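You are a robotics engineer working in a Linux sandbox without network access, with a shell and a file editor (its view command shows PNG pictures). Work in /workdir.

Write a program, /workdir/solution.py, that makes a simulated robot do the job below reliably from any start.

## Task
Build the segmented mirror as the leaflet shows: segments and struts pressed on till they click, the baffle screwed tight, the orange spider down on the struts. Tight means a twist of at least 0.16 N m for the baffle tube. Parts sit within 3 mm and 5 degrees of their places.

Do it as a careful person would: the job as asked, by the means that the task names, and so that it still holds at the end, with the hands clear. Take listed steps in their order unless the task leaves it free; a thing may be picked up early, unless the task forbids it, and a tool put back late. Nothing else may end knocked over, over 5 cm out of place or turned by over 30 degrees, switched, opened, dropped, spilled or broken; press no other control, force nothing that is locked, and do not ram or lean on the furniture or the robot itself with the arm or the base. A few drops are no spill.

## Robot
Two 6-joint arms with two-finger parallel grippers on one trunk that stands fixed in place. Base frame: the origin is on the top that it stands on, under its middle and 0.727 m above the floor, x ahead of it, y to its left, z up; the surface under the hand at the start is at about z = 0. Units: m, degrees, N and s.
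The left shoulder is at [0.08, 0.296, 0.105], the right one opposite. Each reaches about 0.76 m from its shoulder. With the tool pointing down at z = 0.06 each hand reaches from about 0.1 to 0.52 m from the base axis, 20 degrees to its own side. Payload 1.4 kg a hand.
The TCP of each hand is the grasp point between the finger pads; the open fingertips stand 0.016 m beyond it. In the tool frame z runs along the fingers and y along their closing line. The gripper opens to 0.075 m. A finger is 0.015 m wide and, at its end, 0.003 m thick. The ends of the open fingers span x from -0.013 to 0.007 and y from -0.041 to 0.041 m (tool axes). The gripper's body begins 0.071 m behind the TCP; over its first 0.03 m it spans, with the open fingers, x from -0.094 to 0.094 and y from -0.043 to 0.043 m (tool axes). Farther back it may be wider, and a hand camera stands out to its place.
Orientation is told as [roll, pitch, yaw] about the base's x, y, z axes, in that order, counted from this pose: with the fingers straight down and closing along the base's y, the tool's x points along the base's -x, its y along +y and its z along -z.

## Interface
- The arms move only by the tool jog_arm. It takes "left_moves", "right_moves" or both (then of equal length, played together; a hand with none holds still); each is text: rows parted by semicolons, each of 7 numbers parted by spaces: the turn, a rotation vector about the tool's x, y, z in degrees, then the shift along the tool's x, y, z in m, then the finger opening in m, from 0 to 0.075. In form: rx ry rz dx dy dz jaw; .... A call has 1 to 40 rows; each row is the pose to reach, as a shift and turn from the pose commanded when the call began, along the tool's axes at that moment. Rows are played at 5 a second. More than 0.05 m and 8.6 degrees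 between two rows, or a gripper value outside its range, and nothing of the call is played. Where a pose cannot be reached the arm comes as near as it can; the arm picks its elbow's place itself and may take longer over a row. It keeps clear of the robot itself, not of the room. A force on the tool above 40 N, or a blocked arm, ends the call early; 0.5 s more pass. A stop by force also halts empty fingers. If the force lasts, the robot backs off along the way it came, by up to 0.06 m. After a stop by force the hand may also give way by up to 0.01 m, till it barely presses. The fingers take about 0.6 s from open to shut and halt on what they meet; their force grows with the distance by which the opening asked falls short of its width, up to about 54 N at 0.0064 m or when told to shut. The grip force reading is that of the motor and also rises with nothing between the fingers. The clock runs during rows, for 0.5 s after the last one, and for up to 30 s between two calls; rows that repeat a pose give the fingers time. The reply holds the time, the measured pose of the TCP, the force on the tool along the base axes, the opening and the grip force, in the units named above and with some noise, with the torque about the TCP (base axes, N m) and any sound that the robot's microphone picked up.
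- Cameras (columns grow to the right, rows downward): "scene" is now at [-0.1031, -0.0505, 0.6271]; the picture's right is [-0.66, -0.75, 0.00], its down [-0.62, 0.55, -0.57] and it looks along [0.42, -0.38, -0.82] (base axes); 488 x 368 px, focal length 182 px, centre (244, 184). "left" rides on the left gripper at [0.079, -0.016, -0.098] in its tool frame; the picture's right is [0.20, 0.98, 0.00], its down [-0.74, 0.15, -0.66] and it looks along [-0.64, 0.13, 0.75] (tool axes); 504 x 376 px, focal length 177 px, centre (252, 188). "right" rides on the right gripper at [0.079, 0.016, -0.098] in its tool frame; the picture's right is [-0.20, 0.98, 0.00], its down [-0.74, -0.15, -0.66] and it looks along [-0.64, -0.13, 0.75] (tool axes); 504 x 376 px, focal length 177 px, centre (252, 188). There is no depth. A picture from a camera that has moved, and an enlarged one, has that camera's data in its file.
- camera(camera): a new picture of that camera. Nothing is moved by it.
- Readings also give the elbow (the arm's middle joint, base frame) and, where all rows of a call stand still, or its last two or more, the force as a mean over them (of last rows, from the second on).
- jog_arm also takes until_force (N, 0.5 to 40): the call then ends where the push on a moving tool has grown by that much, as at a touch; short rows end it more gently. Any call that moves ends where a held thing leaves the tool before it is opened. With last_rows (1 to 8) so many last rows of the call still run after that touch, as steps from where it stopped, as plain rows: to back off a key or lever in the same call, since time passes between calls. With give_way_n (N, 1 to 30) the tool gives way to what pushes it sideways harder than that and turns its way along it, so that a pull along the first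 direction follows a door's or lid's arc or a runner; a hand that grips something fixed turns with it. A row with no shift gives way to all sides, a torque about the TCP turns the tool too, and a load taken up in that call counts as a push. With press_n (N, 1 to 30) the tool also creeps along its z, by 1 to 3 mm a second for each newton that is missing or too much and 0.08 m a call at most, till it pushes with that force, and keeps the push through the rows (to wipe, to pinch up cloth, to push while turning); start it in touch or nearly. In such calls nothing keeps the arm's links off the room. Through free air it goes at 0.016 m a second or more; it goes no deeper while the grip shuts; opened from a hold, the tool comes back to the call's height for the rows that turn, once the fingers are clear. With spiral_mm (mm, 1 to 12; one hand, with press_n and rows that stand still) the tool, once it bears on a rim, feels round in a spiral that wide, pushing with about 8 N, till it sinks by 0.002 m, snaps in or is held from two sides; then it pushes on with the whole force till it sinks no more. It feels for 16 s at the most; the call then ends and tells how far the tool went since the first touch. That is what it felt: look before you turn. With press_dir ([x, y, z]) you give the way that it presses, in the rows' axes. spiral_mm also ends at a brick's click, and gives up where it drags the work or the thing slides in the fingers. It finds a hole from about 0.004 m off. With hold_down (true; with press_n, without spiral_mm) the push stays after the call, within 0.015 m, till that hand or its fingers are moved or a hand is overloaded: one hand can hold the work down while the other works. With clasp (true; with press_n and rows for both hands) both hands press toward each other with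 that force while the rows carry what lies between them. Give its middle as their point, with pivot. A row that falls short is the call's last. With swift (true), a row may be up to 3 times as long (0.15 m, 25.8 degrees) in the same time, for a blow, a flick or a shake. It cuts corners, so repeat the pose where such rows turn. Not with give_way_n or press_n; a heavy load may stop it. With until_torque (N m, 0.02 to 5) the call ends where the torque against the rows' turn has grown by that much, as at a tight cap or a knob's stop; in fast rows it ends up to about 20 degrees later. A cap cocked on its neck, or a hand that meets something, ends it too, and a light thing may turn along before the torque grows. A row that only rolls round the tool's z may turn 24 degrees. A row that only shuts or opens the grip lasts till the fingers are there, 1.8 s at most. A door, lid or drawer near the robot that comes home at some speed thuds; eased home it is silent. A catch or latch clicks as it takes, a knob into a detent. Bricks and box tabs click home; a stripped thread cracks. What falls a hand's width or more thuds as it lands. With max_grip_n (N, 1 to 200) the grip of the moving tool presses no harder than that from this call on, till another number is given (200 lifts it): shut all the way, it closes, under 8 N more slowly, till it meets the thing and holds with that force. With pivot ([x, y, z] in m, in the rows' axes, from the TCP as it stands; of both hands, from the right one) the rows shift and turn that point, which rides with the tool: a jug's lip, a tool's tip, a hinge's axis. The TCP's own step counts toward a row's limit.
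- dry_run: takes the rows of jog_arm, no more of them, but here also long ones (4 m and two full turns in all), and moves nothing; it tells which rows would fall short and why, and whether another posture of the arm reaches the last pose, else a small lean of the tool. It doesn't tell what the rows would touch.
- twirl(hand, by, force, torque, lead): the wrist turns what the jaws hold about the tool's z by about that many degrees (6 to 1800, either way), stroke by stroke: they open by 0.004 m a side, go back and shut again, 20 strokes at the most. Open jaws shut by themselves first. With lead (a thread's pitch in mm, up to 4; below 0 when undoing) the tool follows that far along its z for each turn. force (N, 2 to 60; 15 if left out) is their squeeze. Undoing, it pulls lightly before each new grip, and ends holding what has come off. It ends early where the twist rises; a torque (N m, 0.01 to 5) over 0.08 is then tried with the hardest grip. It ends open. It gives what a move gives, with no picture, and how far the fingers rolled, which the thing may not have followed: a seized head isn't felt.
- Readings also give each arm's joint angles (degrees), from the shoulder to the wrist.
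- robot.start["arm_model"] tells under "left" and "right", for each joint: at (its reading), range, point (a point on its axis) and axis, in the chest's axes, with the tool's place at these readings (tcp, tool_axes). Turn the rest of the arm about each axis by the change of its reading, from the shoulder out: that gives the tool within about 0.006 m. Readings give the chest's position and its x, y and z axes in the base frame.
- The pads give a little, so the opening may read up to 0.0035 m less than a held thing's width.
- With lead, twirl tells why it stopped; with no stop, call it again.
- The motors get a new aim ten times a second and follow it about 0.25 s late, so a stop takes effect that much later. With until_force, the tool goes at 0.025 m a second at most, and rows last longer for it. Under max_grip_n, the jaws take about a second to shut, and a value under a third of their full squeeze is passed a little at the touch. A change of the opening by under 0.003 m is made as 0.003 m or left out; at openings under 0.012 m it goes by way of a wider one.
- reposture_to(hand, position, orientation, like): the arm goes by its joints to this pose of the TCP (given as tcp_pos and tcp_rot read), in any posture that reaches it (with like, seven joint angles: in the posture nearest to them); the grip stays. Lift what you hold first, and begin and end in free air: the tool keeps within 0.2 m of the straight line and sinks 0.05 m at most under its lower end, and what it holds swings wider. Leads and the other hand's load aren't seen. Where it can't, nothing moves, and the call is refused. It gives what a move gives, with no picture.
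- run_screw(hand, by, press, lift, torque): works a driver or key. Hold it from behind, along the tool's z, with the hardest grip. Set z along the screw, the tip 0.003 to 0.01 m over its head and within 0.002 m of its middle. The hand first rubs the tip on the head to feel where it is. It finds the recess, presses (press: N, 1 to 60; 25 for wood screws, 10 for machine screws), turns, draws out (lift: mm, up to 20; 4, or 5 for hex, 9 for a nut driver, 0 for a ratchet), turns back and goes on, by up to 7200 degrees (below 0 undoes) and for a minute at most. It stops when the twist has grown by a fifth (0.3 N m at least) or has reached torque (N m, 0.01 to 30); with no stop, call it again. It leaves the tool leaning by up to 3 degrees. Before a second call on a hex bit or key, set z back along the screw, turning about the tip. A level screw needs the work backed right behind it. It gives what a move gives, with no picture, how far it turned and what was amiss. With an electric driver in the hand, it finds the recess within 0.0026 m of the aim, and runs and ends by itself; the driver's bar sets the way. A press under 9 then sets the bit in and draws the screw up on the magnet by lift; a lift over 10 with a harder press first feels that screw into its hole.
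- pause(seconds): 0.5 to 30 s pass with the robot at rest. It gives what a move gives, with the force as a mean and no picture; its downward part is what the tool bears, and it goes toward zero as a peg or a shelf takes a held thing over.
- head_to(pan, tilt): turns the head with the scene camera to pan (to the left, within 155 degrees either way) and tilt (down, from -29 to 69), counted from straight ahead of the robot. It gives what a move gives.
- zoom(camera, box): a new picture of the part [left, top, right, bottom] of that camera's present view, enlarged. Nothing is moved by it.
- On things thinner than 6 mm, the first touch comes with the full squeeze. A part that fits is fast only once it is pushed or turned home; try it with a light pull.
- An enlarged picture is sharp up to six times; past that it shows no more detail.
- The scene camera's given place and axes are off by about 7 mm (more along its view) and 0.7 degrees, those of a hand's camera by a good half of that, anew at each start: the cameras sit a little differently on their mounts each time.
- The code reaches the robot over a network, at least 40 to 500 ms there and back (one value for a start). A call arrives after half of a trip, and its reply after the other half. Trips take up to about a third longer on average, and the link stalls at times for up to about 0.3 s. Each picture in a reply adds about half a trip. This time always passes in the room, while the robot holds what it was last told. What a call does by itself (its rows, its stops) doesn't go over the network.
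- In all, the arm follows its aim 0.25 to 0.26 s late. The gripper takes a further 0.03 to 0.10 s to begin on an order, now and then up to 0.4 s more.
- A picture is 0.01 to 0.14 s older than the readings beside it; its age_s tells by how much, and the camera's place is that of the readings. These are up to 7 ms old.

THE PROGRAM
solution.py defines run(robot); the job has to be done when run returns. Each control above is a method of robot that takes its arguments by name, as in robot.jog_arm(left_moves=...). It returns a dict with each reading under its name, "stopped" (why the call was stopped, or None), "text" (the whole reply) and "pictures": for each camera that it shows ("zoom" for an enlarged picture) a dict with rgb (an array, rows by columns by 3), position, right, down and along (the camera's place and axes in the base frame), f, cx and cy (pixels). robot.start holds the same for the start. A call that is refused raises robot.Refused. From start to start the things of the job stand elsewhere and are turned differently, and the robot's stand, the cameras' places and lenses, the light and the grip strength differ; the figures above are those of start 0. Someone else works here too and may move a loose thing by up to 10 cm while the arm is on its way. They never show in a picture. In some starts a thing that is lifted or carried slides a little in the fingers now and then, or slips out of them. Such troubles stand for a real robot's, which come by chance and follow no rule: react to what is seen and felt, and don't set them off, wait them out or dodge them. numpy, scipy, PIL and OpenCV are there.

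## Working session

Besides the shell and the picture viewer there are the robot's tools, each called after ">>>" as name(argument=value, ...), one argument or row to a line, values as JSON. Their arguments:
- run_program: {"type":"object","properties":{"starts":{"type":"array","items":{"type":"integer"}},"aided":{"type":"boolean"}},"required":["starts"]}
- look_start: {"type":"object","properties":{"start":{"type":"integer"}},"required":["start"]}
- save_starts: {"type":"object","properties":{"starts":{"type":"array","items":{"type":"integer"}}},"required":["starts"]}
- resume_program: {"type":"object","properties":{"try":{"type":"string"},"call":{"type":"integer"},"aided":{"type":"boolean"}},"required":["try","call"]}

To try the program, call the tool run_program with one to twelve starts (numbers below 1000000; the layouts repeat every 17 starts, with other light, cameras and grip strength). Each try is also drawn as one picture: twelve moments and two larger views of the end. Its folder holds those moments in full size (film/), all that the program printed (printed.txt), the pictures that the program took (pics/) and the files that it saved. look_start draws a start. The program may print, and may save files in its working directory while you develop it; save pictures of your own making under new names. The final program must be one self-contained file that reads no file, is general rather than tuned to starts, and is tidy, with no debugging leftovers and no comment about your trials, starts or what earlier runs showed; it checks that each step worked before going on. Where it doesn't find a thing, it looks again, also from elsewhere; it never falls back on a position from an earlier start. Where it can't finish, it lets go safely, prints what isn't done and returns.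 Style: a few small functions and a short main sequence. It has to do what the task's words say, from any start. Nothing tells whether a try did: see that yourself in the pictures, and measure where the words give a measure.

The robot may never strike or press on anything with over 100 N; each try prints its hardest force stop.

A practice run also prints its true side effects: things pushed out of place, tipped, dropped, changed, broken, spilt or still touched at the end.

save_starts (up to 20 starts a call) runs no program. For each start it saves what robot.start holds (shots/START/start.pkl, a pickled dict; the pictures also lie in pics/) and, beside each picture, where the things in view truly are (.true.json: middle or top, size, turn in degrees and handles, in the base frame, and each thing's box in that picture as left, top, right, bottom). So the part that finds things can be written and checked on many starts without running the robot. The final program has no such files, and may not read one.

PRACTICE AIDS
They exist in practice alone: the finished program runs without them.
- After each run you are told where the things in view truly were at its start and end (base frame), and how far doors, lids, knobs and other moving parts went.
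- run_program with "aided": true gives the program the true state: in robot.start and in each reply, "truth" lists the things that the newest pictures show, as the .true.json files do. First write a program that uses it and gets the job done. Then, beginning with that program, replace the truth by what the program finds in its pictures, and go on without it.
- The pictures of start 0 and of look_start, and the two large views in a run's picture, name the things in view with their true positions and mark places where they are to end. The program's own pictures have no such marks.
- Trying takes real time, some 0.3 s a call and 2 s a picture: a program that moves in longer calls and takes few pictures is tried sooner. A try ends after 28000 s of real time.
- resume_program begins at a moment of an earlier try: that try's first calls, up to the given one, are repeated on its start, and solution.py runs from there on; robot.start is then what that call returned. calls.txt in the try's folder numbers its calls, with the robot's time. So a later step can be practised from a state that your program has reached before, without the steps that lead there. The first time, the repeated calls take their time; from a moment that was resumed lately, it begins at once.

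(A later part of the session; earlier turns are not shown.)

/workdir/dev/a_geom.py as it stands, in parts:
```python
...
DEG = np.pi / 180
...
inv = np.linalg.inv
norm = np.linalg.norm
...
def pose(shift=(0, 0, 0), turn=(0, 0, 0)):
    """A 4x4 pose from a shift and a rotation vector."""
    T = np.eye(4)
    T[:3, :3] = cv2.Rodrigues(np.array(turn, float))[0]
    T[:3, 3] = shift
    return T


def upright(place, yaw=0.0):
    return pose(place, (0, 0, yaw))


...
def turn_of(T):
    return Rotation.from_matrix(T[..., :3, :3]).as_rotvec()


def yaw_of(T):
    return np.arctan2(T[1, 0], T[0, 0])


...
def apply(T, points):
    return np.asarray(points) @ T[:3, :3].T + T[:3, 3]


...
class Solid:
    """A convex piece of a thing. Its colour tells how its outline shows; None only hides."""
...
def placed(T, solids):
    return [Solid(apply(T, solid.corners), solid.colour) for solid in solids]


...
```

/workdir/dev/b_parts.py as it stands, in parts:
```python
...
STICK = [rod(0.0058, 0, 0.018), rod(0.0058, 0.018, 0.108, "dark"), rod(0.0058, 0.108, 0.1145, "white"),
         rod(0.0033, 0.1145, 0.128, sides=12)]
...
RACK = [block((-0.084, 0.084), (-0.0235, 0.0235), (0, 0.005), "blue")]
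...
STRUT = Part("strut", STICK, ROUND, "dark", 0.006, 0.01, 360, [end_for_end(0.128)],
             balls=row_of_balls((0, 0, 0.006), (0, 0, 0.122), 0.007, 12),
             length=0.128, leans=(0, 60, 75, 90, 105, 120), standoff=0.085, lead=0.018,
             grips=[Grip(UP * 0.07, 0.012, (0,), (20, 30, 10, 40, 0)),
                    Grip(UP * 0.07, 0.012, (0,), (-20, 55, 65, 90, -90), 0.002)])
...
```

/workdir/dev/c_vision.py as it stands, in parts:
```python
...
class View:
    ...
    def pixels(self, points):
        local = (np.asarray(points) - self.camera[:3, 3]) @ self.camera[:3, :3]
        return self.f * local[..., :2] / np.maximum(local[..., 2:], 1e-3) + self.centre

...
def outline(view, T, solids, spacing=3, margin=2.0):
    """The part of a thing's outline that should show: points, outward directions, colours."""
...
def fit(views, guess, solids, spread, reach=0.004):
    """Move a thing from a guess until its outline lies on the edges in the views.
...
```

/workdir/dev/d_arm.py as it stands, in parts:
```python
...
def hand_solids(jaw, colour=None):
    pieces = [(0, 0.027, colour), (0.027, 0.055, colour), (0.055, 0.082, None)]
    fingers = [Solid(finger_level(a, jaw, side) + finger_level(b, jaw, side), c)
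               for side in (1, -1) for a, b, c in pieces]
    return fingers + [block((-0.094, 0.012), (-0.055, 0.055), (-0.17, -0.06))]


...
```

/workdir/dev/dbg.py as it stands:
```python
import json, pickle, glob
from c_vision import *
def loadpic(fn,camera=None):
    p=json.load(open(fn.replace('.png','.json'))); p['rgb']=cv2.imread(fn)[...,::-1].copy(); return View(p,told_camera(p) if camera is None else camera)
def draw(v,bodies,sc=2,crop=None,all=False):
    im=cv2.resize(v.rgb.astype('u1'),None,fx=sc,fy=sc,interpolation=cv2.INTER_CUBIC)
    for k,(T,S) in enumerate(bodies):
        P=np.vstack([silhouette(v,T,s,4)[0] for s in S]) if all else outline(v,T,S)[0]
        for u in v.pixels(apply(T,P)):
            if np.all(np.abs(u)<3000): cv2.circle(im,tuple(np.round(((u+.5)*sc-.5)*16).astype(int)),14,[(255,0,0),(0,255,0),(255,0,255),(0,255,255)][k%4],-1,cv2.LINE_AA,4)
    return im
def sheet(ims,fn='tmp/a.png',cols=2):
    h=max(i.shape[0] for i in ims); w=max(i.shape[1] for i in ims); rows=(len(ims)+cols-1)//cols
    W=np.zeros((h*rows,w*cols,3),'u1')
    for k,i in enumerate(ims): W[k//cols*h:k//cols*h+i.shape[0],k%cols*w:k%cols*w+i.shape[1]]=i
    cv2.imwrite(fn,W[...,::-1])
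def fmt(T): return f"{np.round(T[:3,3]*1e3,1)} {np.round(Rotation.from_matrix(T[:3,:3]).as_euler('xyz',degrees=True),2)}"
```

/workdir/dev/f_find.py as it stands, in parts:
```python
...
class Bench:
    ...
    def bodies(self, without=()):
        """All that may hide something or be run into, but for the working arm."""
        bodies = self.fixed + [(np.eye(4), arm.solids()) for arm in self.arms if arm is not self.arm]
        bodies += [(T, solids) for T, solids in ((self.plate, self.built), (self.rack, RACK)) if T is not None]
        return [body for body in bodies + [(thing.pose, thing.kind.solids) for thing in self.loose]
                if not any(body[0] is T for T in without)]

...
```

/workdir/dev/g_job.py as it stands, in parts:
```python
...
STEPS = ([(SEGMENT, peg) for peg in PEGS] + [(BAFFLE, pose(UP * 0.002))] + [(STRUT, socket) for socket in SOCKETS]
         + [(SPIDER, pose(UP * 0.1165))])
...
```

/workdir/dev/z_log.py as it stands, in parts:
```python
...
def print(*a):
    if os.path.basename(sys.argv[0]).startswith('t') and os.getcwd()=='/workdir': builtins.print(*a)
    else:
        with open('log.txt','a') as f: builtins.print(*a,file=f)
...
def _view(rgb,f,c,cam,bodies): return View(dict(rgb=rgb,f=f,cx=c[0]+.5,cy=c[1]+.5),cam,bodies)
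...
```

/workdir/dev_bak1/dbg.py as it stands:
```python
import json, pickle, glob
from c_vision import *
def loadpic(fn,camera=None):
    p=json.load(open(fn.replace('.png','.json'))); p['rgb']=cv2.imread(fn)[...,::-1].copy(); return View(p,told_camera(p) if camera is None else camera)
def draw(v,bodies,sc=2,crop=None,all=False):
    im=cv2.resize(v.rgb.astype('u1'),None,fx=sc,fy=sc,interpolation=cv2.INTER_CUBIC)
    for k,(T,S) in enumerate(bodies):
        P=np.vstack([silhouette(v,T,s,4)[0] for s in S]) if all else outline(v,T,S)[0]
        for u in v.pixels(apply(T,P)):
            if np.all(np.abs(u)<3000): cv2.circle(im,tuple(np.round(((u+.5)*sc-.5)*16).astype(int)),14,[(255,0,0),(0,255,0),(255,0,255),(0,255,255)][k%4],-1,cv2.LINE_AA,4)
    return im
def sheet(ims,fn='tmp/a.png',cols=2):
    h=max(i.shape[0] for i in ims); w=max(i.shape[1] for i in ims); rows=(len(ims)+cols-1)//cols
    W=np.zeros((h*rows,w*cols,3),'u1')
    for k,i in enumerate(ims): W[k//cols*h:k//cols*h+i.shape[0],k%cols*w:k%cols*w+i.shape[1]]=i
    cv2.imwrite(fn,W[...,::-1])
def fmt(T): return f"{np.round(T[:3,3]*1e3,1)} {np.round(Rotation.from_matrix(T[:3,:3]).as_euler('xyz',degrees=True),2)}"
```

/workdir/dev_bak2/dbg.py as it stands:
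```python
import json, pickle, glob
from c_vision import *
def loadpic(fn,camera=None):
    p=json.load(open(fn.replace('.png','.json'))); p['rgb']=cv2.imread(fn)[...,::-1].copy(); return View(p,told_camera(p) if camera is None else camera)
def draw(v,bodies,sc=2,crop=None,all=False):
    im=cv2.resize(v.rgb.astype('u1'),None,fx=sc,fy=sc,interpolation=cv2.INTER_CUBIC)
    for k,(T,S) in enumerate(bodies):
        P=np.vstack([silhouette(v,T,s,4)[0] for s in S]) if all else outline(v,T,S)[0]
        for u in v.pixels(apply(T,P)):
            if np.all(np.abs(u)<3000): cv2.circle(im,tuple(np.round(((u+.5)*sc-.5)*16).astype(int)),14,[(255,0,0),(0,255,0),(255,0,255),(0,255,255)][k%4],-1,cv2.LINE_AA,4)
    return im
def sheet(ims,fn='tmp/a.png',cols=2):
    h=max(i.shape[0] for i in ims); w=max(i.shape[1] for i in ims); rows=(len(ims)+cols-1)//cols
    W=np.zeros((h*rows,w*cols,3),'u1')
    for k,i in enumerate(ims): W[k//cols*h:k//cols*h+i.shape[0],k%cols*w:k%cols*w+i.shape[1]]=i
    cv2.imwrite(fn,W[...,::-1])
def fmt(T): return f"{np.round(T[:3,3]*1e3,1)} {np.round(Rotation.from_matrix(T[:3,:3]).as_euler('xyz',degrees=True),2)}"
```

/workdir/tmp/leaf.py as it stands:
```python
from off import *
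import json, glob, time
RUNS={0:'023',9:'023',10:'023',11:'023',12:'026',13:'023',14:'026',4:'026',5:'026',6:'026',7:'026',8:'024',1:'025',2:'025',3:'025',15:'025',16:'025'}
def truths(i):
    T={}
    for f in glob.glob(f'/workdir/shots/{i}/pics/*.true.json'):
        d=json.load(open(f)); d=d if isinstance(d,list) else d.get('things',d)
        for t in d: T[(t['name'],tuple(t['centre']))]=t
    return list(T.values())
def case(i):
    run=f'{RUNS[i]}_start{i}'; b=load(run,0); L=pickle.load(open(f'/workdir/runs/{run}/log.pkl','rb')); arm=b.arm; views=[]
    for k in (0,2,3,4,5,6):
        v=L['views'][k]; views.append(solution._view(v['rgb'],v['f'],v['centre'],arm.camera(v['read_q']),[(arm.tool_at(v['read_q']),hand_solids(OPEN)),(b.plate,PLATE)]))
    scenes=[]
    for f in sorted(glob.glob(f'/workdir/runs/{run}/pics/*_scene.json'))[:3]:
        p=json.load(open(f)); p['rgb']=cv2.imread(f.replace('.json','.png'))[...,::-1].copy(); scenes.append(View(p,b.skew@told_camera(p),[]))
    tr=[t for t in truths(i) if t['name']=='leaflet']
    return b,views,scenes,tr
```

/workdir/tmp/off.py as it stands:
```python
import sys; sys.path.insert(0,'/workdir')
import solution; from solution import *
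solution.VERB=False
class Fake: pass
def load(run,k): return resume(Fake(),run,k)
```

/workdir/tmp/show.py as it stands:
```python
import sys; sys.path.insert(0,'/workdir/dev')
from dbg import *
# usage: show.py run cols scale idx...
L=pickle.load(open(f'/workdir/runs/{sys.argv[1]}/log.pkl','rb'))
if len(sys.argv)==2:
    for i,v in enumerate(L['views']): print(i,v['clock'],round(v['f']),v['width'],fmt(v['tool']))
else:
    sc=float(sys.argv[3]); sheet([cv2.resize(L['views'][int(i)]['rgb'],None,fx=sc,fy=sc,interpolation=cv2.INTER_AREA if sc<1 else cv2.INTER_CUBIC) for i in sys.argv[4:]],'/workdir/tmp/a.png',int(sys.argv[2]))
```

```bash
cd /workdir && cat > tmp/t7.py <<'E'
from leaf import *
for run in ('026_start4','026_start7','026_start14','026_start12','026_start6'):
    L=pickle.load(open(f'runs/{run}/log.pkl','rb'))
    for k in (7,8,9):
        b=load(run,k); t0=b.arm.reply['clock']; b2=load(run,k+1); t1=b2.arm.reply['clock']
        idx=[i for i,v in enumerate(L['views']) if t0<v['clock']<t1][:2]
        struts=[t for t in b.loose if t.kind is STRUT]
        solids=RACK+[s for t in struts for s in placed(inv(b.rack)@t.pose,STICK)]
        for i in idx:
            v=L['views'][i]; V=solution._view(v['rgb'],v['f'],v['centre'],v['camera'],[(v['tool'],hand_solids(v['width']))]+b.bodies([b.rack]+[t.pose for t in struts]))
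            a=fit([V],b2.rack,solids,(0.003,0.003,0.002,0.005,0.005,0.05),0.003)
            f=fit([V],a.pose,solids,(0.004,0.004,0.004,0.05,0.05,0.05),0.003)
            R=v['tool'][:3,:3].T@turn_of(f.pose@inv(upright(f.pose[:3,3],yaw_of(f.pose))))
            print(run,k,i,'share',round(a.share,2),round(f.share,2),a.count,f.count,'tilt in tool axes',np.round(R/DEG,2),np.round((f.pose[:3,3]-a.pose[:3,3])*1e3,1))
E
python3 tmp/t7.py
```

```text
026_start4 7 53 share 0.8 0.81 277 281 tilt in tool axes [ 0.22 -0.17 -0.08] [0. 0. 0.]
026_start4 7 54 share 0.84 0.83 262 261 tilt in tool axes [ 0.19 -0.13 -0.07] [-0. -0.  0.]
026_start4 8 59 share 0.88 0.89 281 282 tilt in tool axes [ 0.21  0.08 -0.12] [ 0.1 -0.  -0.1]
026_start4 8 60 share 0.88 0.88 262 261 tilt in tool axes [ 0.16  0.05 -0.09] [ 0. -0. -0.]
026_start4 9 65 share 0.84 0.83 178 177 tilt in tool axes [ 0.27  0.3  -0.23] [ 0.1 -0.1 -0. ]
026_start4 9 66 share 0.83 0.84 172 174 tilt in tool axes [ 0.27  0.54 -0.23] [-0.1 -0.1  0.2]
026_start7 7 59 share 0.78 0.78 274 274 tilt in tool axes [ 0.33  0.14 -0.12] [ 0.  -0.  -0.1]
026_start7 7 60 share 0.79 0.79 247 247 tilt in tool axes [ 0.38  0.1  -0.14] [-0. -0.  0.]
026_start7 8 65 share 0.84 0.83 271 265 tilt in tool axes [ 0.36  0.28 -0.2 ] [ 0.1 -0.  -0.1]
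026_start7 8 66 share 0.84 0.85 248 249 tilt in tool axes [ 0.38  0.31 -0.22] [ 0.2 -0.2 -0.1]
026_start7 9 71 share 0.79 0.79 168 169 tilt in tool axes [ 0.49  0.55 -0.4 ] [-0.3  0.   0.4]
026_start7 9 72 share 0.8 0.82 165 171 tilt in tool axes [ 0.46  0.92 -0.39] [-0.4 -0.1  0.5]
026_start14 7 75 share 0.88 0.89 310 311 tilt in tool axes [ 0.39  0.18 -0.14] [-0. -0.  0.]
026_start14 7 76 share 0.85 0.85 261 261 tilt in tool axes [ 0.37  0.08 -0.13] [-0. -0.  0.]
026_start14 8 81 share 0.89 0.89 286 283 tilt in tool axes [ 0.37  0.16 -0.21] [ 0.1 -0.1 -0.1]
026_start14 8 82 share 0.9 0.9 265 265 tilt in tool axes [ 0.37  0.1  -0.21] [ 0.1 -0.1 -0. ]
026_start14 9 87 share 0.93 0.93 196 196 tilt in tool axes [ 0.37  0.49 -0.31] [ 0.1 -0.1 -0. ]
026_start14 9 88 share 0.93 0.93 191 191 tilt in tool axes [ 0.34  0.39 -0.28] [ 0.1 -0.1  0. ]
026_start12 7 63 share 0.83 0.83 289 289 tilt in tool axes [ 0.36 -0.12 -0.13] [ 0. -0.  0.]
026_start12 7 64 share 0.85 0.84 267 263 tilt in tool axes [ 0.34 -0.24 -0.12] [-0.  -0.   0.1]
026_start12 8 69 share 0.84 0.85 232 234 tilt in tool axes [ 0.33 -0.24 -0.12] [ 0.1 -0.1  0.1]
026_start12 8 70 share 0.84 0.83 226 223 tilt in tool axes [ 0.21 -0.22 -0.07] [-0.   0.   0.1]
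026_start12 9 75 share 0.88 0.88 178 178 tilt in tool axes [ 0.37 -0.07 -0.21] [ 0.1 -0.1 -0. ]
026_start12 9 76 share 0.89 0.9 184 186 tilt in tool axes [ 0.35  0.01 -0.2 ] [ 0.1 -0.1 -0. ]
026_start6 7 57 share 0.86 0.84 301 295 tilt in tool axes [ 0.23 -0.12 -0.08] [ 0.  0. -0.]
026_start6 7 58 share 0.84 0.85 267 268 tilt in tool axes [ 0.24 -0.16 -0.09] [-0.  -0.   0.1]
026_start6 8 63 share 0.84 0.84 232 232 tilt in tool axes [ 0.24 -0.13 -0.08] [ 0. -0. -0.]
026_start6 8 64 share 0.83 0.83 222 221 tilt in tool axes [ 0.14 -0.26 -0.05] [ 0. -0.  0.]
026_start6 9 69 share 0.92 0.92 176 176 tilt in tool axes [ 0.41 -0.41 -0.15] [ 0. -0.  0.]
026_start6 9 70 share 0.89 0.89 172 171 tilt in tool axes [ 0.41 -0.51 -0.15] [ 0. -0. -0.]
```

```bash
cd /workdir && cat > tmp/t8.py <<'E'
from leaf import *
run=sys.argv[1]; want=[int(a) for a in sys.argv[2:]]
L=pickle.load(open(f'runs/{run}/log.pkl','rb')); ims=[]
def draw(v,items,sc=1.5):
    im=cv2.resize(v.rgb.astype('u1'),None,fx=sc,fy=sc,interpolation=cv2.INTER_CUBIC)
    for (T,S),c in zip(items,[(255,0,255),(0,255,0),(0,255,255)]):
      for u in v.pixels(apply(T,outline(v,T,S)[0])):
        cv2.circle(im,tuple(np.round(((u+.5)*sc-.5)*16).astype(int)),12,c,-1,cv2.LINE_AA,4)
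    return im
for i in want:
    v=L['views'][i]; V=solution._view(v['rgb'],v['f'],v['centre'],v['camera'],[(v['tool'],hand_solids(v['width']))])
    F=[f for f in L['fits'] if f['views']==[i] and not isinstance(f['solids'],int)]
    ims.append(draw(V,[(f['pose'],[Solid(c,k) for c,k in f['solids']]) for f in F[:2]]))
    print(i,[(round(f['share'],2),f['count']) for f in F])
while len(ims)%2: ims.append(ims[0]*0)
cv2.imwrite('tmp/a.png',np.vstack([np.hstack(ims[k:k+2]) for k in range(0,len(ims),2)])[...,::-1])
E
python3 tmp/t8.py 026_start14 89 92 83 86
```

```text
89 [(0.83, 98), (0.84, 100)]
92 [(0.91, 62), (0.98, 51)]
83 [(0.94, 110), (0.93, 110)]
86 [(0.76, 62), (0.89, 58)]
```

View /workdir/tmp/a.png

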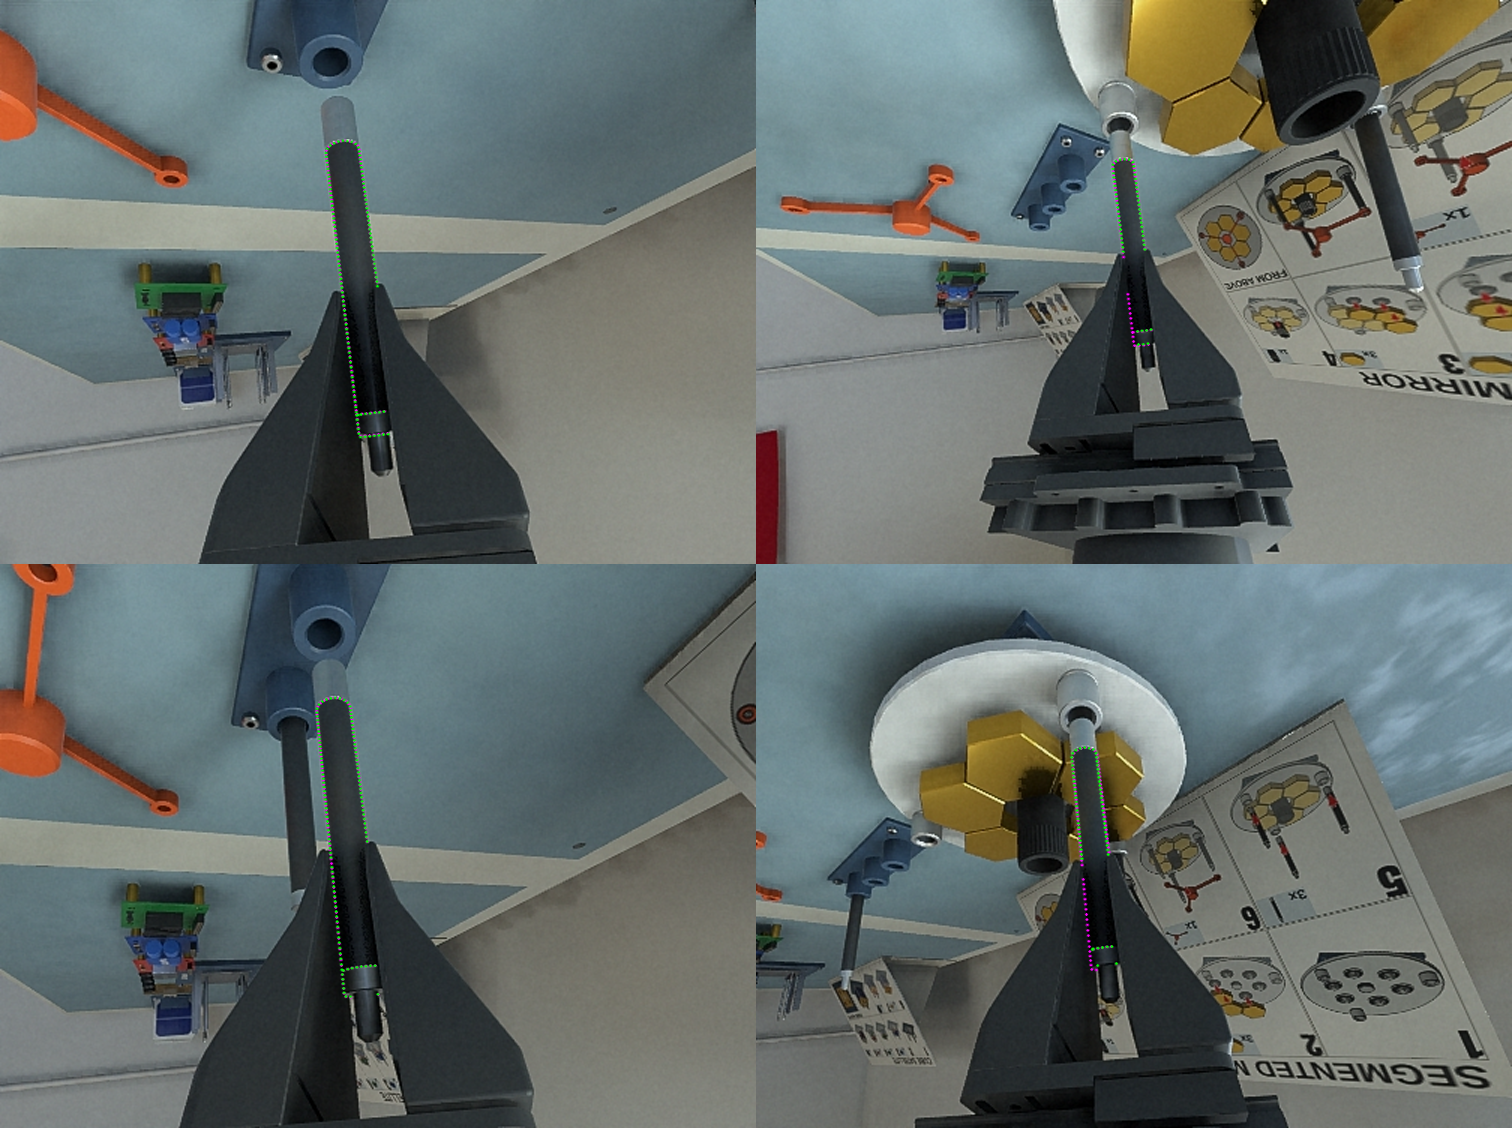

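```bash
cd /workdir && sed -n '/== checkpoint 6/,/== checkpoint 7/p' runs/026_start14/log.txt | grep -v lower | head -32 | cut -c1-200; grep -n -B8 -A22 SLID runs/026_start12/log.txt | grep -v lower | cut -c1-200 | head -70
```

```text
== checkpoint 6 call 300 clock 386.2
  choose baffle tube [ 740.3 -381.2    1.6] [ 0.11 -0.87  2.99] tilt 55 score -2.75
    locate [-5.3 -0.   0.5] [-0.13  0.87 -1.09] 0.99 122 0.93
    locate [0.1 0.2 0.4] [ 0.    0.   -4.87] 1.0 118 0.93
    held [-2.   1.   1.2] [ 0.09 -0.04 -0.02] 0.82 129 | [-1.9  1.1  0.9] [ 0.15 -0.88 -0.06] 0.82 130 | 
  put_down [ 454.7 -443.5    0. ] [ 0.  0. -5.]
    held [ 0.   0.1 -0. ] [ 0.58 -0.04  0.42] 0.85 137 | [ 0.2  0.1 -0.4] [ 0.37 -0.98  0.07] 0.84 136 | 
  choose baffle tube [ 457.3 -445.1   -0. ] [ 0.    0.   -4.93] tilt 10 score 1.45
    locate [1.  1.4 0.9] [0.   0.   0.17] 0.99 116 0.96
    locate [ 0.2  0.4 -0.1] [ 0.    0.   -0.45] 0.99 119 0.97
    held [ 0.5 -0.2 -0.7] [0.65 0.03 0.2 ] 0.88 131 | [-0.5 -0.4 -0. ] [0.46 1.31 0.52] 0.91 135 | 
    held [-0.1 -0.1  0.2] [0.11 0.01 0.27] 0.80 87 | [-0.4 -0.1  0.4] [0.04 0.42 0.2 ] 0.79 86 | 
      plate [0.2 0.4 0.6] [-0.27  0.08 -0.09] 0.89 394
    held [ 5.7  1.4 -5.4] [-1.87  0.03  0.08] 0.45 55 | [ 5.3  1.3 -5.2] [-2.09  1.06  0.34] 0.49 62 | 
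      plate [0.4 0.3 0.1] [-0.18  0.11 -0.12] 0.88 418
    held [-1.1 -0.6  1.2] [-1.06 -0.01  0.01] 0.54 61 | [ 2.5  0.1 -2.3] [-1.14 -5.18  0.15] 0.43 54 | 
      plate [ 0.5 -0.1  0.4] [-0.26  0.14 -0.06] 0.93 457
   . 482.0 tool [ 436.  -252.7   88. ] [ -1.31 -11.68   1.25] F [ 2.5  0.5 10.5] w 0.0323 59.3 ['the right tool went since the first touch: [0.0001, -0.0003, -0.0002]']
      spiral [-0.4 -0.6  8.5] [ 1.3  -0.98  0.14] ['chest position: [0.0, 0.0001, 0.1051]', 'chest axes: [[1.0, 0.0, 0.0001], [0.0, 1.0, -0.0001], [-0.0001, 0.0001, 1.0]]', 'head pan, tilt: [-16.7, 51
the baffle tube does not find its seat; trying again
    held [-3.5 -0.7  3.4] [ 2.79  0.01 -0.6 ] 0.83 91 | [-2.9 -0.7  2.9] [ 3.   -0.93 -0.37] 0.80 87 | 
      plate [0.7 0.3 0.3] [-0.04 -0.07  0.18] 0.9 397
    held [-0.  0.  0.] [ 0.15  0.01 -0.06] 0.82 90 | [-0.6 -0.1  0.4] [-0.02  0.83  0.02] 0.83 91 | 
      plate [-0.1 -0.4  0.2] [-0.05 -0.   -0.12] 0.88 390
    held [-0.   0.1 -0. ] [ 0.14  0.01 -0.14] 0.76 85 | [ 2.6  0.6 -2.1] [ 0.58 -3.27 -0.66] 0.65 77 | 
      plate [0.3 0.3 0.2] [-0.04 -0.01  0.01] 0.89 401
      stroke 206 None [0.09, 0.08, 0.08] [ 4.7 -0.1  0.3] [ 0.3  0.  44.2] [-179.74    0.74   32.72]
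      stroke 413 None [0.04, 0.21, 0.08] [5.6 0.3 0.8] [ 0.3 -0.1 45.2] [-179.73    0.94   32.8 ]
      stroke 620 None [0.01, 0.33, 0.06] [6.1 0.9 0. ] [ 0.3  0.1 44.1] [-179.91    0.71   32.33]
      stroke 826 None [0.0, 0.21, 0.06] [-0.4  1.2  0.8] [ 0.5 -0.  44.9] [-179.83    0.52   32.35]
   . 619.0 tool [ 435.5 -248.5   75.7] [  0.2   -0.68 -93.35] F [-6.2  1.6  0.1] w 0.0323 25.7 ['stopped in row 38 (right hand): the torque grew by the amount asked; the commanded pose is now the meas
      stroke 1025 stopped in row 38 (right hand): the torque grew by the amount asked; the commanded pose is now the measured one [-0.01, -0.06, -0.1] [-6.2  1.6  0.1] [ 1.6  1.1 44.5] [179.84   0.66 
79-      press [-1.   0.3 12.6] []
80-      press [ 2.   0.4 15.7] []
81-   . 172.8 tool [ 447.8 -239.8   51.2] [ -0.12 -10.06  45.08] F [-0.9 -0.3 15.6] w 0.0493 50.0 ['heard: snap']
82-      press [-0.9 -0.3 15.6] ['snap']
83-== checkpoint 2 call 103 clock 178.6
84-  choose mirror segment [ 341.2 -368.4    0.1] [-0.39 -0.05 29.4 ] tilt 10 score 0.77
85-    locate [-1.  -0.3  0.4] [ 0.39  0.06 -0.18] 0.87 116 0.98
86-    locate [ 0.   1.1 -0.1] [0.   0.   0.29] 0.88 116 0.98
87:    held [-1.  -0.4 -2. ] [-2.08  0.11  5.18] 0.23 42 | [0.  0.6 0.4] [-0.32 22.26 -0.06] 0.90 154 | SLID
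88-    held [-0.1 -0.   0.2] [-0.01 -0.01 -0.18] 0.87 81 | [-0.1 -0.   0.3] [ 0.12 -0.18 -0.04] 0.86 80 | 
89-      plate [0.3 1.1 0.2] [-0.21 -0.11 -0.18] 0.98 304
90-    held [ 0.1 -0.  -0.2] [-0.17 -0.04  0.23] 0.89 102 | [ 0.1 -0.  -0.1] [-0.12 -0.13  0.28] 0.90 103 | 
91-      plate [-0.5  1.2  0.4] [-0.17 -0.   -0.25] 0.97 254
92-    held [-0.   0.   0.1] [ 0.1  -0.03 -0.09] 0.83 90 | [-0.1 -0.   0.2] [ 0.4  -0.23  0.09] 0.89 97 | 
93-      plate [-0.4  0.9  0.8] [-0.25 -0.03 -0.25] 0.96 239
102-      press [-5.   0.4 14.6] []
103-      press [-7.  -0.5 15.6] []
104-   . 229.1 tool [ 405.9 -200.3   50.9] [ -1.34 -32.3  -14.5 ] F [-9.9 -1.2 19.1] w 0.0493 49.6 ['heard: snap']
105-      press [-9.9 -1.2 19.1] ['snap']
106-== checkpoint 3 call 143 clock 234.4
107-  choose mirror segment [ 95.3 -27.6  -0.1] [ 0.49 -0.26  9.35] tilt 10 score 0.74
108-    locate [-3.7  4.7  5. ] [-0.49  0.25 -0.13] 0.91 106 0.98
109-    locate [-0.3 -0.1 -0.1] [-0.    0.    0.06] 0.88 104 0.98
--
138-   . 330.0 tool [ 97.1 -24.9  36.7] [  0.08 -10.2  158.94] F [ 1.3 -1.   1.3] w 0.0643 0.1 ["right hand out of reach, approached as far as the arm can: row 4 (row 4: the arm would meet the robot's
139-the hand was stopped on its way to the mirror segment; trying again
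140-  choose mirror segment [ 90.1 -23.4   5. ] [0.   0.   9.36] tilt -10 score 0.33
141-    locate [ 2.6 -1.9 -5.9] [ 0.    0.   -0.79] 0.62 76 0.96
142-    locate [-1.2  0.5  2.5] [0.   0.   0.25] 0.62 80 0.96
143-    held [-4.  -2.3  5.4] [-0.14  0.   -0.08] 0.50 81 | [-2.7  0.5 -1.6] [ 0.28 14.33  3.4 ] 0.43 80 | 
144-    held [-0.   0.2  0.2] [ 0.59 -0.    0.28] 0.72 71 | [2.7 1.  3.5] [  2.55 -19.12  -1.11] 0.67 64 | 
145-      plate [-1.9  0.2  0.6] [0.14 0.24 0.09] 0.91 342
146:    held [-0.1  0.   0.1] [ 0.45 -0.01  0.24] 0.62 63 | [ 7.2  3.6 -8.1] [-0.79 -1.61 -0.64] 0.69 88 | SLID
147-      plate [-1.6  0.1  1. ] [0.09 0.23 0.08] 0.9 287
148-    held [ 0.2 -0.2  0.1] [0.83 0.01 0.65] 0.91 105 | [ 0.1 -0.1 -0.1] [0.45 1.36 0.62] 0.90 104 | 
149-      plate [-1.   1.1  1.2] [-0.06  0.2   0.23] 0.91 294
156-   . 394.3 tool [ 350.5 -263.4   54.6] [-1.09 12.29 46.77] F [ 1.1  0.9 11.6] w 0.0496 49.8 ['the right tool went since the first touch: [0.0001, 0.0005, -0.0001]']
157-      spiral [-1.8 -1.1  4.6] [-1.95 -0.31  1.57] ['chest position: [0.0001, -0.0, 0.105]', 'chest axes: [[1.0, 0.0, 0.0001], [0.0, 1.0, -0.0001], [-0.0001, 0.0001, 1.0]]', 'head pan, tilt: [-12.3
162-      press [ 6.3  2.4 27. ] []
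163-      press [ 7.5  4.1 30.5] []
164-      press [ 7.2  3.4 29.6] []
165-      press [ 6.2  3.7 30.4] []
166-      press [ 9.1  3.8 33.6] []
167-the mirror segment did not click; trying again
168-    held [-0.  -0.  -0.1] [-0.9   0.01 -0.51] 0.90 121 | [-0.1  0.  -0.2] [-1.09  1.59 -0.56] 0.90 122 | 
```

```bash
cd /workdir && python3 tmp/show.py 026_start14 | awk '$2>425 && $2<520' ; python3 tmp/show.py 026_start12 | awk '$2>234 && $2<420'; sed -n '106,175p' runs/026_start12/log.txt | cut -c1-260
```

```text
66 433.0 372 0.0485 [ 449.3 -441.1   97. ] [179.91  10.89 160.32]
67 436.0 343 0.0485 [ 452.5 -440.3   73.5] [-179.92   10.2   160.47]
68 445.5 441 0.0323 [ 456.9 -442.4   88.6] [-180.     10.26  159.79]
69 448.9 322 0.0323 [ 431.3 -252.2  118.4] [ 179.57   10.36 -178.56]
70 453.1 326 0.0323 [ 432.1 -250.7  106.9] [ 179.67   10.26 -178.68]
71 458.3 314 0.0323 [ 438.4 -251.3   94.1] [-178.11   11.22 -178.62]
72 490.4 318 0.0323 [ 435.9 -251.9  110.2] [-176.64    9.94 -148.31]
73 496.9 322 0.0323 [ 433.5 -251.3  106.3] [ 179.65   11.23 -148.83]
74 504.2 329 0.0323 [ 432.8 -252.7   98.2] [ 179.8    10.95 -149.41]
28 242.2 372 0.0643 [110.3 -32.   84.6] [-179.16    9.85  -20.87]
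29 244.9 329 0.0643 [ 99.6 -27.2  57.5] [-179.77    9.67  -20.53]
30 255.4 431 0.0643 [ 238.3 -301.4   81.2] [-179.7    19.62 -114.08]
31 262.0 378 0.0643 [ 244.4 -291.9   51.9] [-179.75   20.06 -114.48]
32 269.7 522 0.0493 [ 247.3 -282.6   52.5] [ 179.66   20.1  -114.66]
33 275.3 340 0.0493 [ 356.  -216.1   83.3] [-179.77   19.49  165.24]
34 288.0 347 0.0493 [ 358.5 -213.8   71.9] [179.84  20.21 165.34]
35 298.1 360 0.0493 [ 357.5 -213.9   64.7] [-179.65   20.33  164.88]
36 323.6 374 0.0643 [105.9 -29.   88.4] [-179.8     9.84  -21.63]
37 327.6 330 0.0643 [ 99.7 -25.9  57.1] [-179.95   10.17  -20.81]
38 339.3 389 0.0643 [100.5 -15.2  88. ] [-179.87   -9.65 -140.39]
39 343.3 345 0.0643 [ 98.8 -20.8  51.5] [-179.98   -9.86 -141.3 ]
40 349.8 453 0.0496 [ 92.6 -22.8  52. ] [ 179.52   -9.6  -141.16]
41 354.8 372 0.0496 [ 346.5 -263.6   89. ] [ 179.85   -9.13 -135.28]
42 361.1 370 0.0496 [ 346.2 -265.6   79.2] [ 178.99   -9.94 -134.33]
43 368.9 325 0.0496 [ 352.4 -263.7   62.1] [ 179.87  -11.51 -135.03]
44 412.4 324 0.0496 [ 348.5 -269.3   82.4] [179.58 -11.2  105.04]
== checkpoint 3 call 143 clock 234.4
  choose mirror segment [ 95.3 -27.6  -0.1] [ 0.49 -0.26  9.35] tilt 10 score 0.74
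    locate [-3.7  4.7  5. ] [-0.49  0.25 -0.13] 0.91 106 0.98
    locate [-0.3 -0.1 -0.1] [-0.    0.    0.06] 0.88 104 0.98
   . 247.2 tool [ 94.6 -25.8  36.3] [ -0.02  -9.8  159.76] F [ 0.6 -0.5  2.1] w 0.0643 0.1 ["right hand out of reach, approached as far as the arm can: row 4 (row 4: the arm would meet the robot's body; short by 0.008 m and 0.0 degrees)"]
the hand was stopped on its way to the mirror segment; trying again
  choose mirror segment [ 250.7 -275.3    0.1] [-0.31 -0.05 36.18] tilt 20 score 0.7
    locate [-1.3 -1.1  0.8] [ 0.31  0.05 -0.59] 0.97 130 0.99
    locate [0.1 1.1 0.1] [0.   0.   0.71] 0.98 130 0.99
    held [0.6 0.4 0. ] [-0.48  0.06  0.56] 0.91 167 | [ 0.6  0.4 -0. ] [-0.52  0.13  0.53] 0.91 167 | 
    held [-0.  -0.   0.1] [ 0.39 -0.01  0.12] 0.87 66 | [ 0.6  0.2 -2.8] [  2.27 -17.1   -2.81] 0.49 44 | 
      plate [0.3 0.1 0.4] [-0.14 -0.1  -0.08] 0.95 361
    held [ 0.1  0.  -0.1] [-0.49 -0.01 -0.07] 0.86 70 | [ 0.1  0.  -0.1] [-0.52 -0.75 -0.02] 0.94 77 | 
      plate [-0.2  0.1  0.1] [-0.1  -0.12 -0.18] 0.97 351
    held [ 0.   0.  -0.2] [ 0.14 -0.02 -0.04] 0.85 88 | [-0.  -0.  -0.1] [-0.   -0.37 -0.03] 0.89 92 | 
      plate [-0.7 -0.   0.2] [-0.1  -0.11 -0.21] 0.95 332
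      lower [ 0.6  0.3 11.9] lag 1.2 [-0.6 -0.1  0.3]
      lower [ 0.2 -0.1  9.7] lag 1.0 [0.  0.4 1.7]
      lower [-0.7 -0.3  7.6] lag 0.8 [0.9 0.2 0.7]
      lower [-0.1 -0.1  6. ] lag 1.2 [-1.3 -0.6  1.6]
      lower [-0.1 -0.1  3.7] lag 0.9 [-0.8 -0.7  0.1]
      lower [-0.3  0.2  1.9] lag 1.1 [2.7 1.7 3.3]
      lower [-0.4 -0.2  1.5] lag 2.7 [2.2 1.8 6.7]
      lower [-0.5 -0.1  1. ] lag 4.2 [-0.3  1.7 13. ]
      lower [-0.5  0.1  0.5] lag 5.7 [-6.  -0.7 14.9]
      press [-3.4 -0.3 18.7] []
   . 310.6 tool [ 356.8 -213.9   51. ] [ -0.43 -20.28 -15.08] F [-4.1 -0.3 20.4] w 0.0493 49.8 ['heard: snap']
      press [-4.1 -0.3 20.4] ['snap']
== checkpoint 4 call 196 clock 316.0
  choose mirror segment [ 90.6 -23.8   4.8] [0.   0.   9.28] tilt 10 score 0.72
    locate [-0.1  0.5  0.1] [0.   0.   0.05] 0.88 104 0.98
    locate [-0.4  0.   0.1] [0.   0.   0.02] 0.94 111 0.98
   . 330.0 tool [ 97.1 -24.9  36.7] [  0.08 -10.2  158.94] F [ 1.3 -1.   1.3] w 0.0643 0.1 ["right hand out of reach, approached as far as the arm can: row 4 (row 4: the arm would meet the robot's body; short by 0.007 m and 0.0 degrees)"]
the hand was stopped on its way to the mirror segment; trying again
  choose mirror segment [ 90.1 -23.4   5. ] [0.   0.   9.36] tilt -10 score 0.33
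    locate [ 2.6 -1.9 -5.9] [ 0.    0.   -0.79] 0.62 76 0.96
    locate [-1.2  0.5  2.5] [0.   0.   0.25] 0.62 80 0.96
    held [-4.  -2.3  5.4] [-0.14  0.   -0.08] 0.50 81 | [-2.7  0.5 -1.6] [ 0.28 14.33  3.4 ] 0.43 80 | 
    held [-0.   0.2  0.2] [ 0.59 -0.    0.28] 0.72 71 | [2.7 1.  3.5] [  2.55 -19.12  -1.11] 0.67 64 | 
      plate [-1.9  0.2  0.6] [0.14 0.24 0.09] 0.91 342
    held [-0.1  0.   0.1] [ 0.45 -0.01  0.24] 0.62 63 | [ 7.2  3.6 -8.1] [-0.79 -1.61 -0.64] 0.69 88 | SLID
      plate [-1.6  0.1  1. ] [0.09 0.23 0.08] 0.9 287
    held [ 0.2 -0.2  0.1] [0.83 0.01 0.65] 0.91 105 | [ 0.1 -0.1 -0.1] [0.45 1.36 0.62] 0.90 104 | 
      plate [-1.   1.1  1.2] [-0.06  0.2   0.23] 0.91 294
      lower [-1.4 -0.5 10.9] lag 0.8 [ 1.2  0.3 -0.4]
      lower [-0.3 -1.1  9.6] lag 1.5 [-1.  -0.8  0.3]
      lower [ 0.1 -0.2  8.1] lag 2.0 [-0.2  0.2  0.8]
      lower [-0.4 -0.4  6.8] lag 2.7 [ 0.5 -0.3  1.2]
      lower [-0.9 -0.7  5.7] lag 3.6 [2.1 1.2 6.2]
      lower [-1.  -0.4  5.5] lag 5.4 [1.9 0.7 7.7]
   . 394.3 tool [ 350.5 -263.4   54.6] [-1.09 12.29 46.77] F [ 1.1  0.9 11.6] w 0.0496 49.8 ['the right tool went since the first touch: [0.0001, 0.0005, -0.0001]']
      spiral [-1.8 -1.1  4.6] [-1.95 -0.31  1.57] ['chest position: [0.0001, -0.0, 0.105]', 'chest axes: [[1.0, 0.0, 0.0001], [0.0, 1.0, -0.0001], [-0.0001, 0.0001, 1.0]]', 'head pan, tilt: [-12.3, 51.9]']
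      lower [0.5 0.1 4.3] lag 1.7 [ 5.4  2.6 15.7]
      lower [0.2 0.4 3.8] lag 3.2 [ 5.9  2.6 18.8]
      lower [-0.9 -0.2  2.8] lag 4.1 [ 6.2  2.  20.8]
      lower [-0.8 -0.2  2. ] lag 5.3 [ 6.7  2.8 25.7]
      press [ 6.3  2.4 27. ] []
      press [ 7.5  4.1 30.5] []
      press [ 7.2  3.4 29.6] []
      press [ 6.2  3.7 30.4] []
      press [ 9.1  3.8 33.6] []
the mirror segment did not click; trying again
    held [-0.  -0.  -0.1] [-0.9   0.01 -0.51] 0.90 121 | [-0.1  0.  -0.2] [-1.09  1.59 -0.56] 0.90 122 | 
      plate [-1.  -0.5 -0.6] [ 0.23  0.17 -0.25] 0.85 330
    held [-0.1 -0.1  0.2] [ 0.05  0.   -0.37] 0.87 117 | [-0.1 -0.   0. ] [-0.45  0.87 -0.33] 0.81 110 | 
      plate [-0.6  1.1 -0.3] [0.25 0.17 0.02] 0.87 320
    held [ 0.2  0.1 -0.2] [-0.19  0.01 -0.04] 0.83 112 | [ 0.1  0.1 -0.2] [-0.39  0.68  0.  ] 0.86 116 | 
      plate [-1.2  0.4 -0.1] [ 0.23  0.21 -0.11] 0.8 255
      lower [ 0.   0.3 11.4] lag 1.5 [0.  0.1 0.6]
      lower [-0.1  0.2 10.4] lag 2.5 [ 0.9 -0.3  0.4]
```

```bash
cd /workdir && cat > tmp/t8.py <<'E'
from leaf import *
import re
ims=[]; cache={}
def draw(v,items,sc=1.0):
    im=cv2.resize(v.rgb.astype('u1'),None,fx=sc,fy=sc,interpolation=cv2.INTER_CUBIC)
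    for (T,S),c in zip(items,[(255,0,255),(0,255,0),(0,255,255)]):
      for u in v.pixels(apply(T,outline(v,T,S)[0])):
        cv2.circle(im,tuple(np.round(((u+.5)*sc-.5)*16).astype(int)),12,c,-1,cv2.LINE_AA,4)
    return im
for a in sys.argv[1:]:
    if 'start' in a: L=pickle.load(open(f'runs/{a}/log.pkl','rb')); continue
    i=int(a); v=L['views'][i]; V=solution._view(v['rgb'],v['f'],v['centre'],v['camera'],[(v['tool'],hand_solids(v['width']))])
    F=[f for f in L['fits'] if f['views'][0]==i and not isinstance(f['solids'],int)]
    ims.append(draw(V,[(f['pose'],[Solid(c,k) for c,k in f['solids']]) for f in F[:2]]))
    print(i,[(round(f['share'],2),f['count']) for f in F])
while len(ims)%3: ims.append(ims[0]*0)
cv2.imwrite('tmp/a.png',np.vstack([np.hstack(ims[k:k+3]) for k in range(0,len(ims),3)])[...,::-1])
E
python3 tmp/t8.py 026_start12 28 38 39 40 41 42 43 026_start14 70 71
```

```text
28 [(0.91, 106), (0.91, 106)]
38 [(0.64, 79), (0.62, 76)]
39 [(0.58, 76), (0.62, 80)]
40 [(0.5, 81), (0.43, 80)]
41 [(0.72, 71), (0.67, 64)]
42 [(0.62, 63), (0.69, 88)]
43 [(0.91, 105), (0.9, 104)]
70 [(0.45, 55), (0.49, 62)]
71 [(0.54, 61), (0.43, 54)]
```

View /workdir/tmp/a.png

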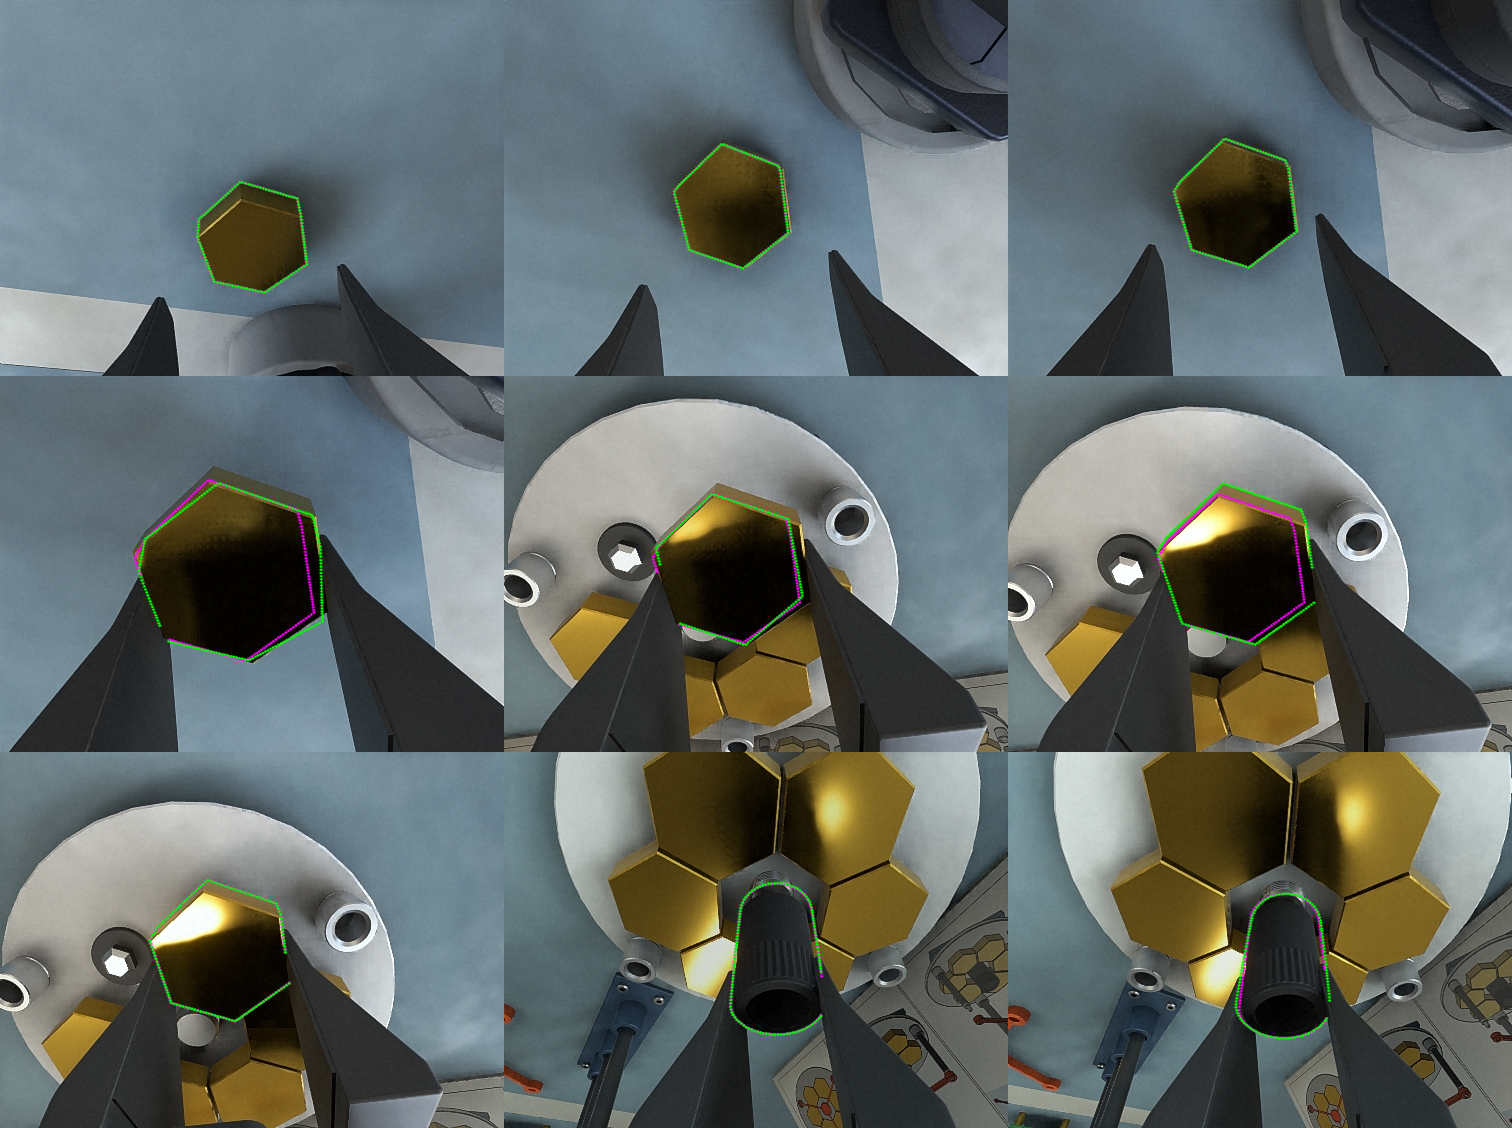

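```bash
cd /workdir && cat > tmp/held_set.py <<'E'
from leaf import *
import os
out=[]
for d in sorted(glob.glob('runs/02[3-6]_start*')):
    run=os.path.basename(d)
    try: L=pickle.load(open(f'{d}/log.pkl','rb'))
    except Exception as e: print(run,e); continue
    cps=[]
    for k in range(12):
        try: b=load(run,k); cps.append((b.arm.reply['clock'],k,b))
        except Exception: pass
    per={}
    for f in L['fits']:
        if len(f['views'])==1 and tuple(f['spread']) in ((0.002, 0.001, 0.002, 0.02, 0.002, 0.02),(0.003, 0.001, 0.003, 0.02, 0.1, 0.02)): per.setdefault(f['views'][0],[]).append(f)
    groups=[]
    for i in sorted(per):
        if not groups or groups[-1][-1]!=i-1: groups.append([])
        groups[-1].append(i)
    for g in groups:
        _,k,b=[c for c in cps if c[0]<=L['views'][g[0]]['clock']][-1]
        if k>10: continue
        part=STEPS[k][0]; P=[]
        for i in g:
            v=L['views'][i]; f=max(per[i][:2],key=lambda f:f['share']*f['count']*(1.2 if f is per[i][0] else 1))
            A=np.vstack([s.corners for s in part.solids]); B=np.vstack([c for c,_ in f['solids']])
            if len(A)!=len(B): break
            R=Rotation.align_vectors(B-B.mean(0),A-A.mean(0))[0].as_matrix(); T=np.eye(4); T[:3,:3]=R; T[:3,3]=B.mean(0)-R@A.mean(0)
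            P.append((f['share'],inv(v['tool'])@f['pose']@T))
        else:
            good=[T for s,T in P if s>0.75]
            if len(good)<1: continue
            med=np.median([T[:3,3] for T in good],0); ref=min(good,key=lambda T:norm(T[:3,3]-med))
            if max(norm(T[:3,3]-med) for T in good)>0.002: print(run,g,'moved'); continue
            bodies=[(b.plate,b.built)]+([(b.rack,RACK)] if b.rack is not None else [])
            for i,(s,T) in zip(g,P):
                v=L['views'][i]; out.append(dict(run=run,i=i,k=k,first=i==g[0],ref=ref,share=s,rgb=cv2.imencode('.png',v['rgb'])[1],f=v['f'],centre=v['centre'],camera=v['camera'],tool=v['tool'],width=v['width'],bodies=[(T,[(s.corners,s.colour) for s in S]) for T,S in bodies]))
pickle.dump(out,open('tmp/held.pkl','wb')); print(len(out))
E
python3 tmp/held_set.py; ls -la tmp/held.pkl
```

```text
-rw-r--r-- 1 agent agent 255665743 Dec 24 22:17 tmp/held.pkl
```

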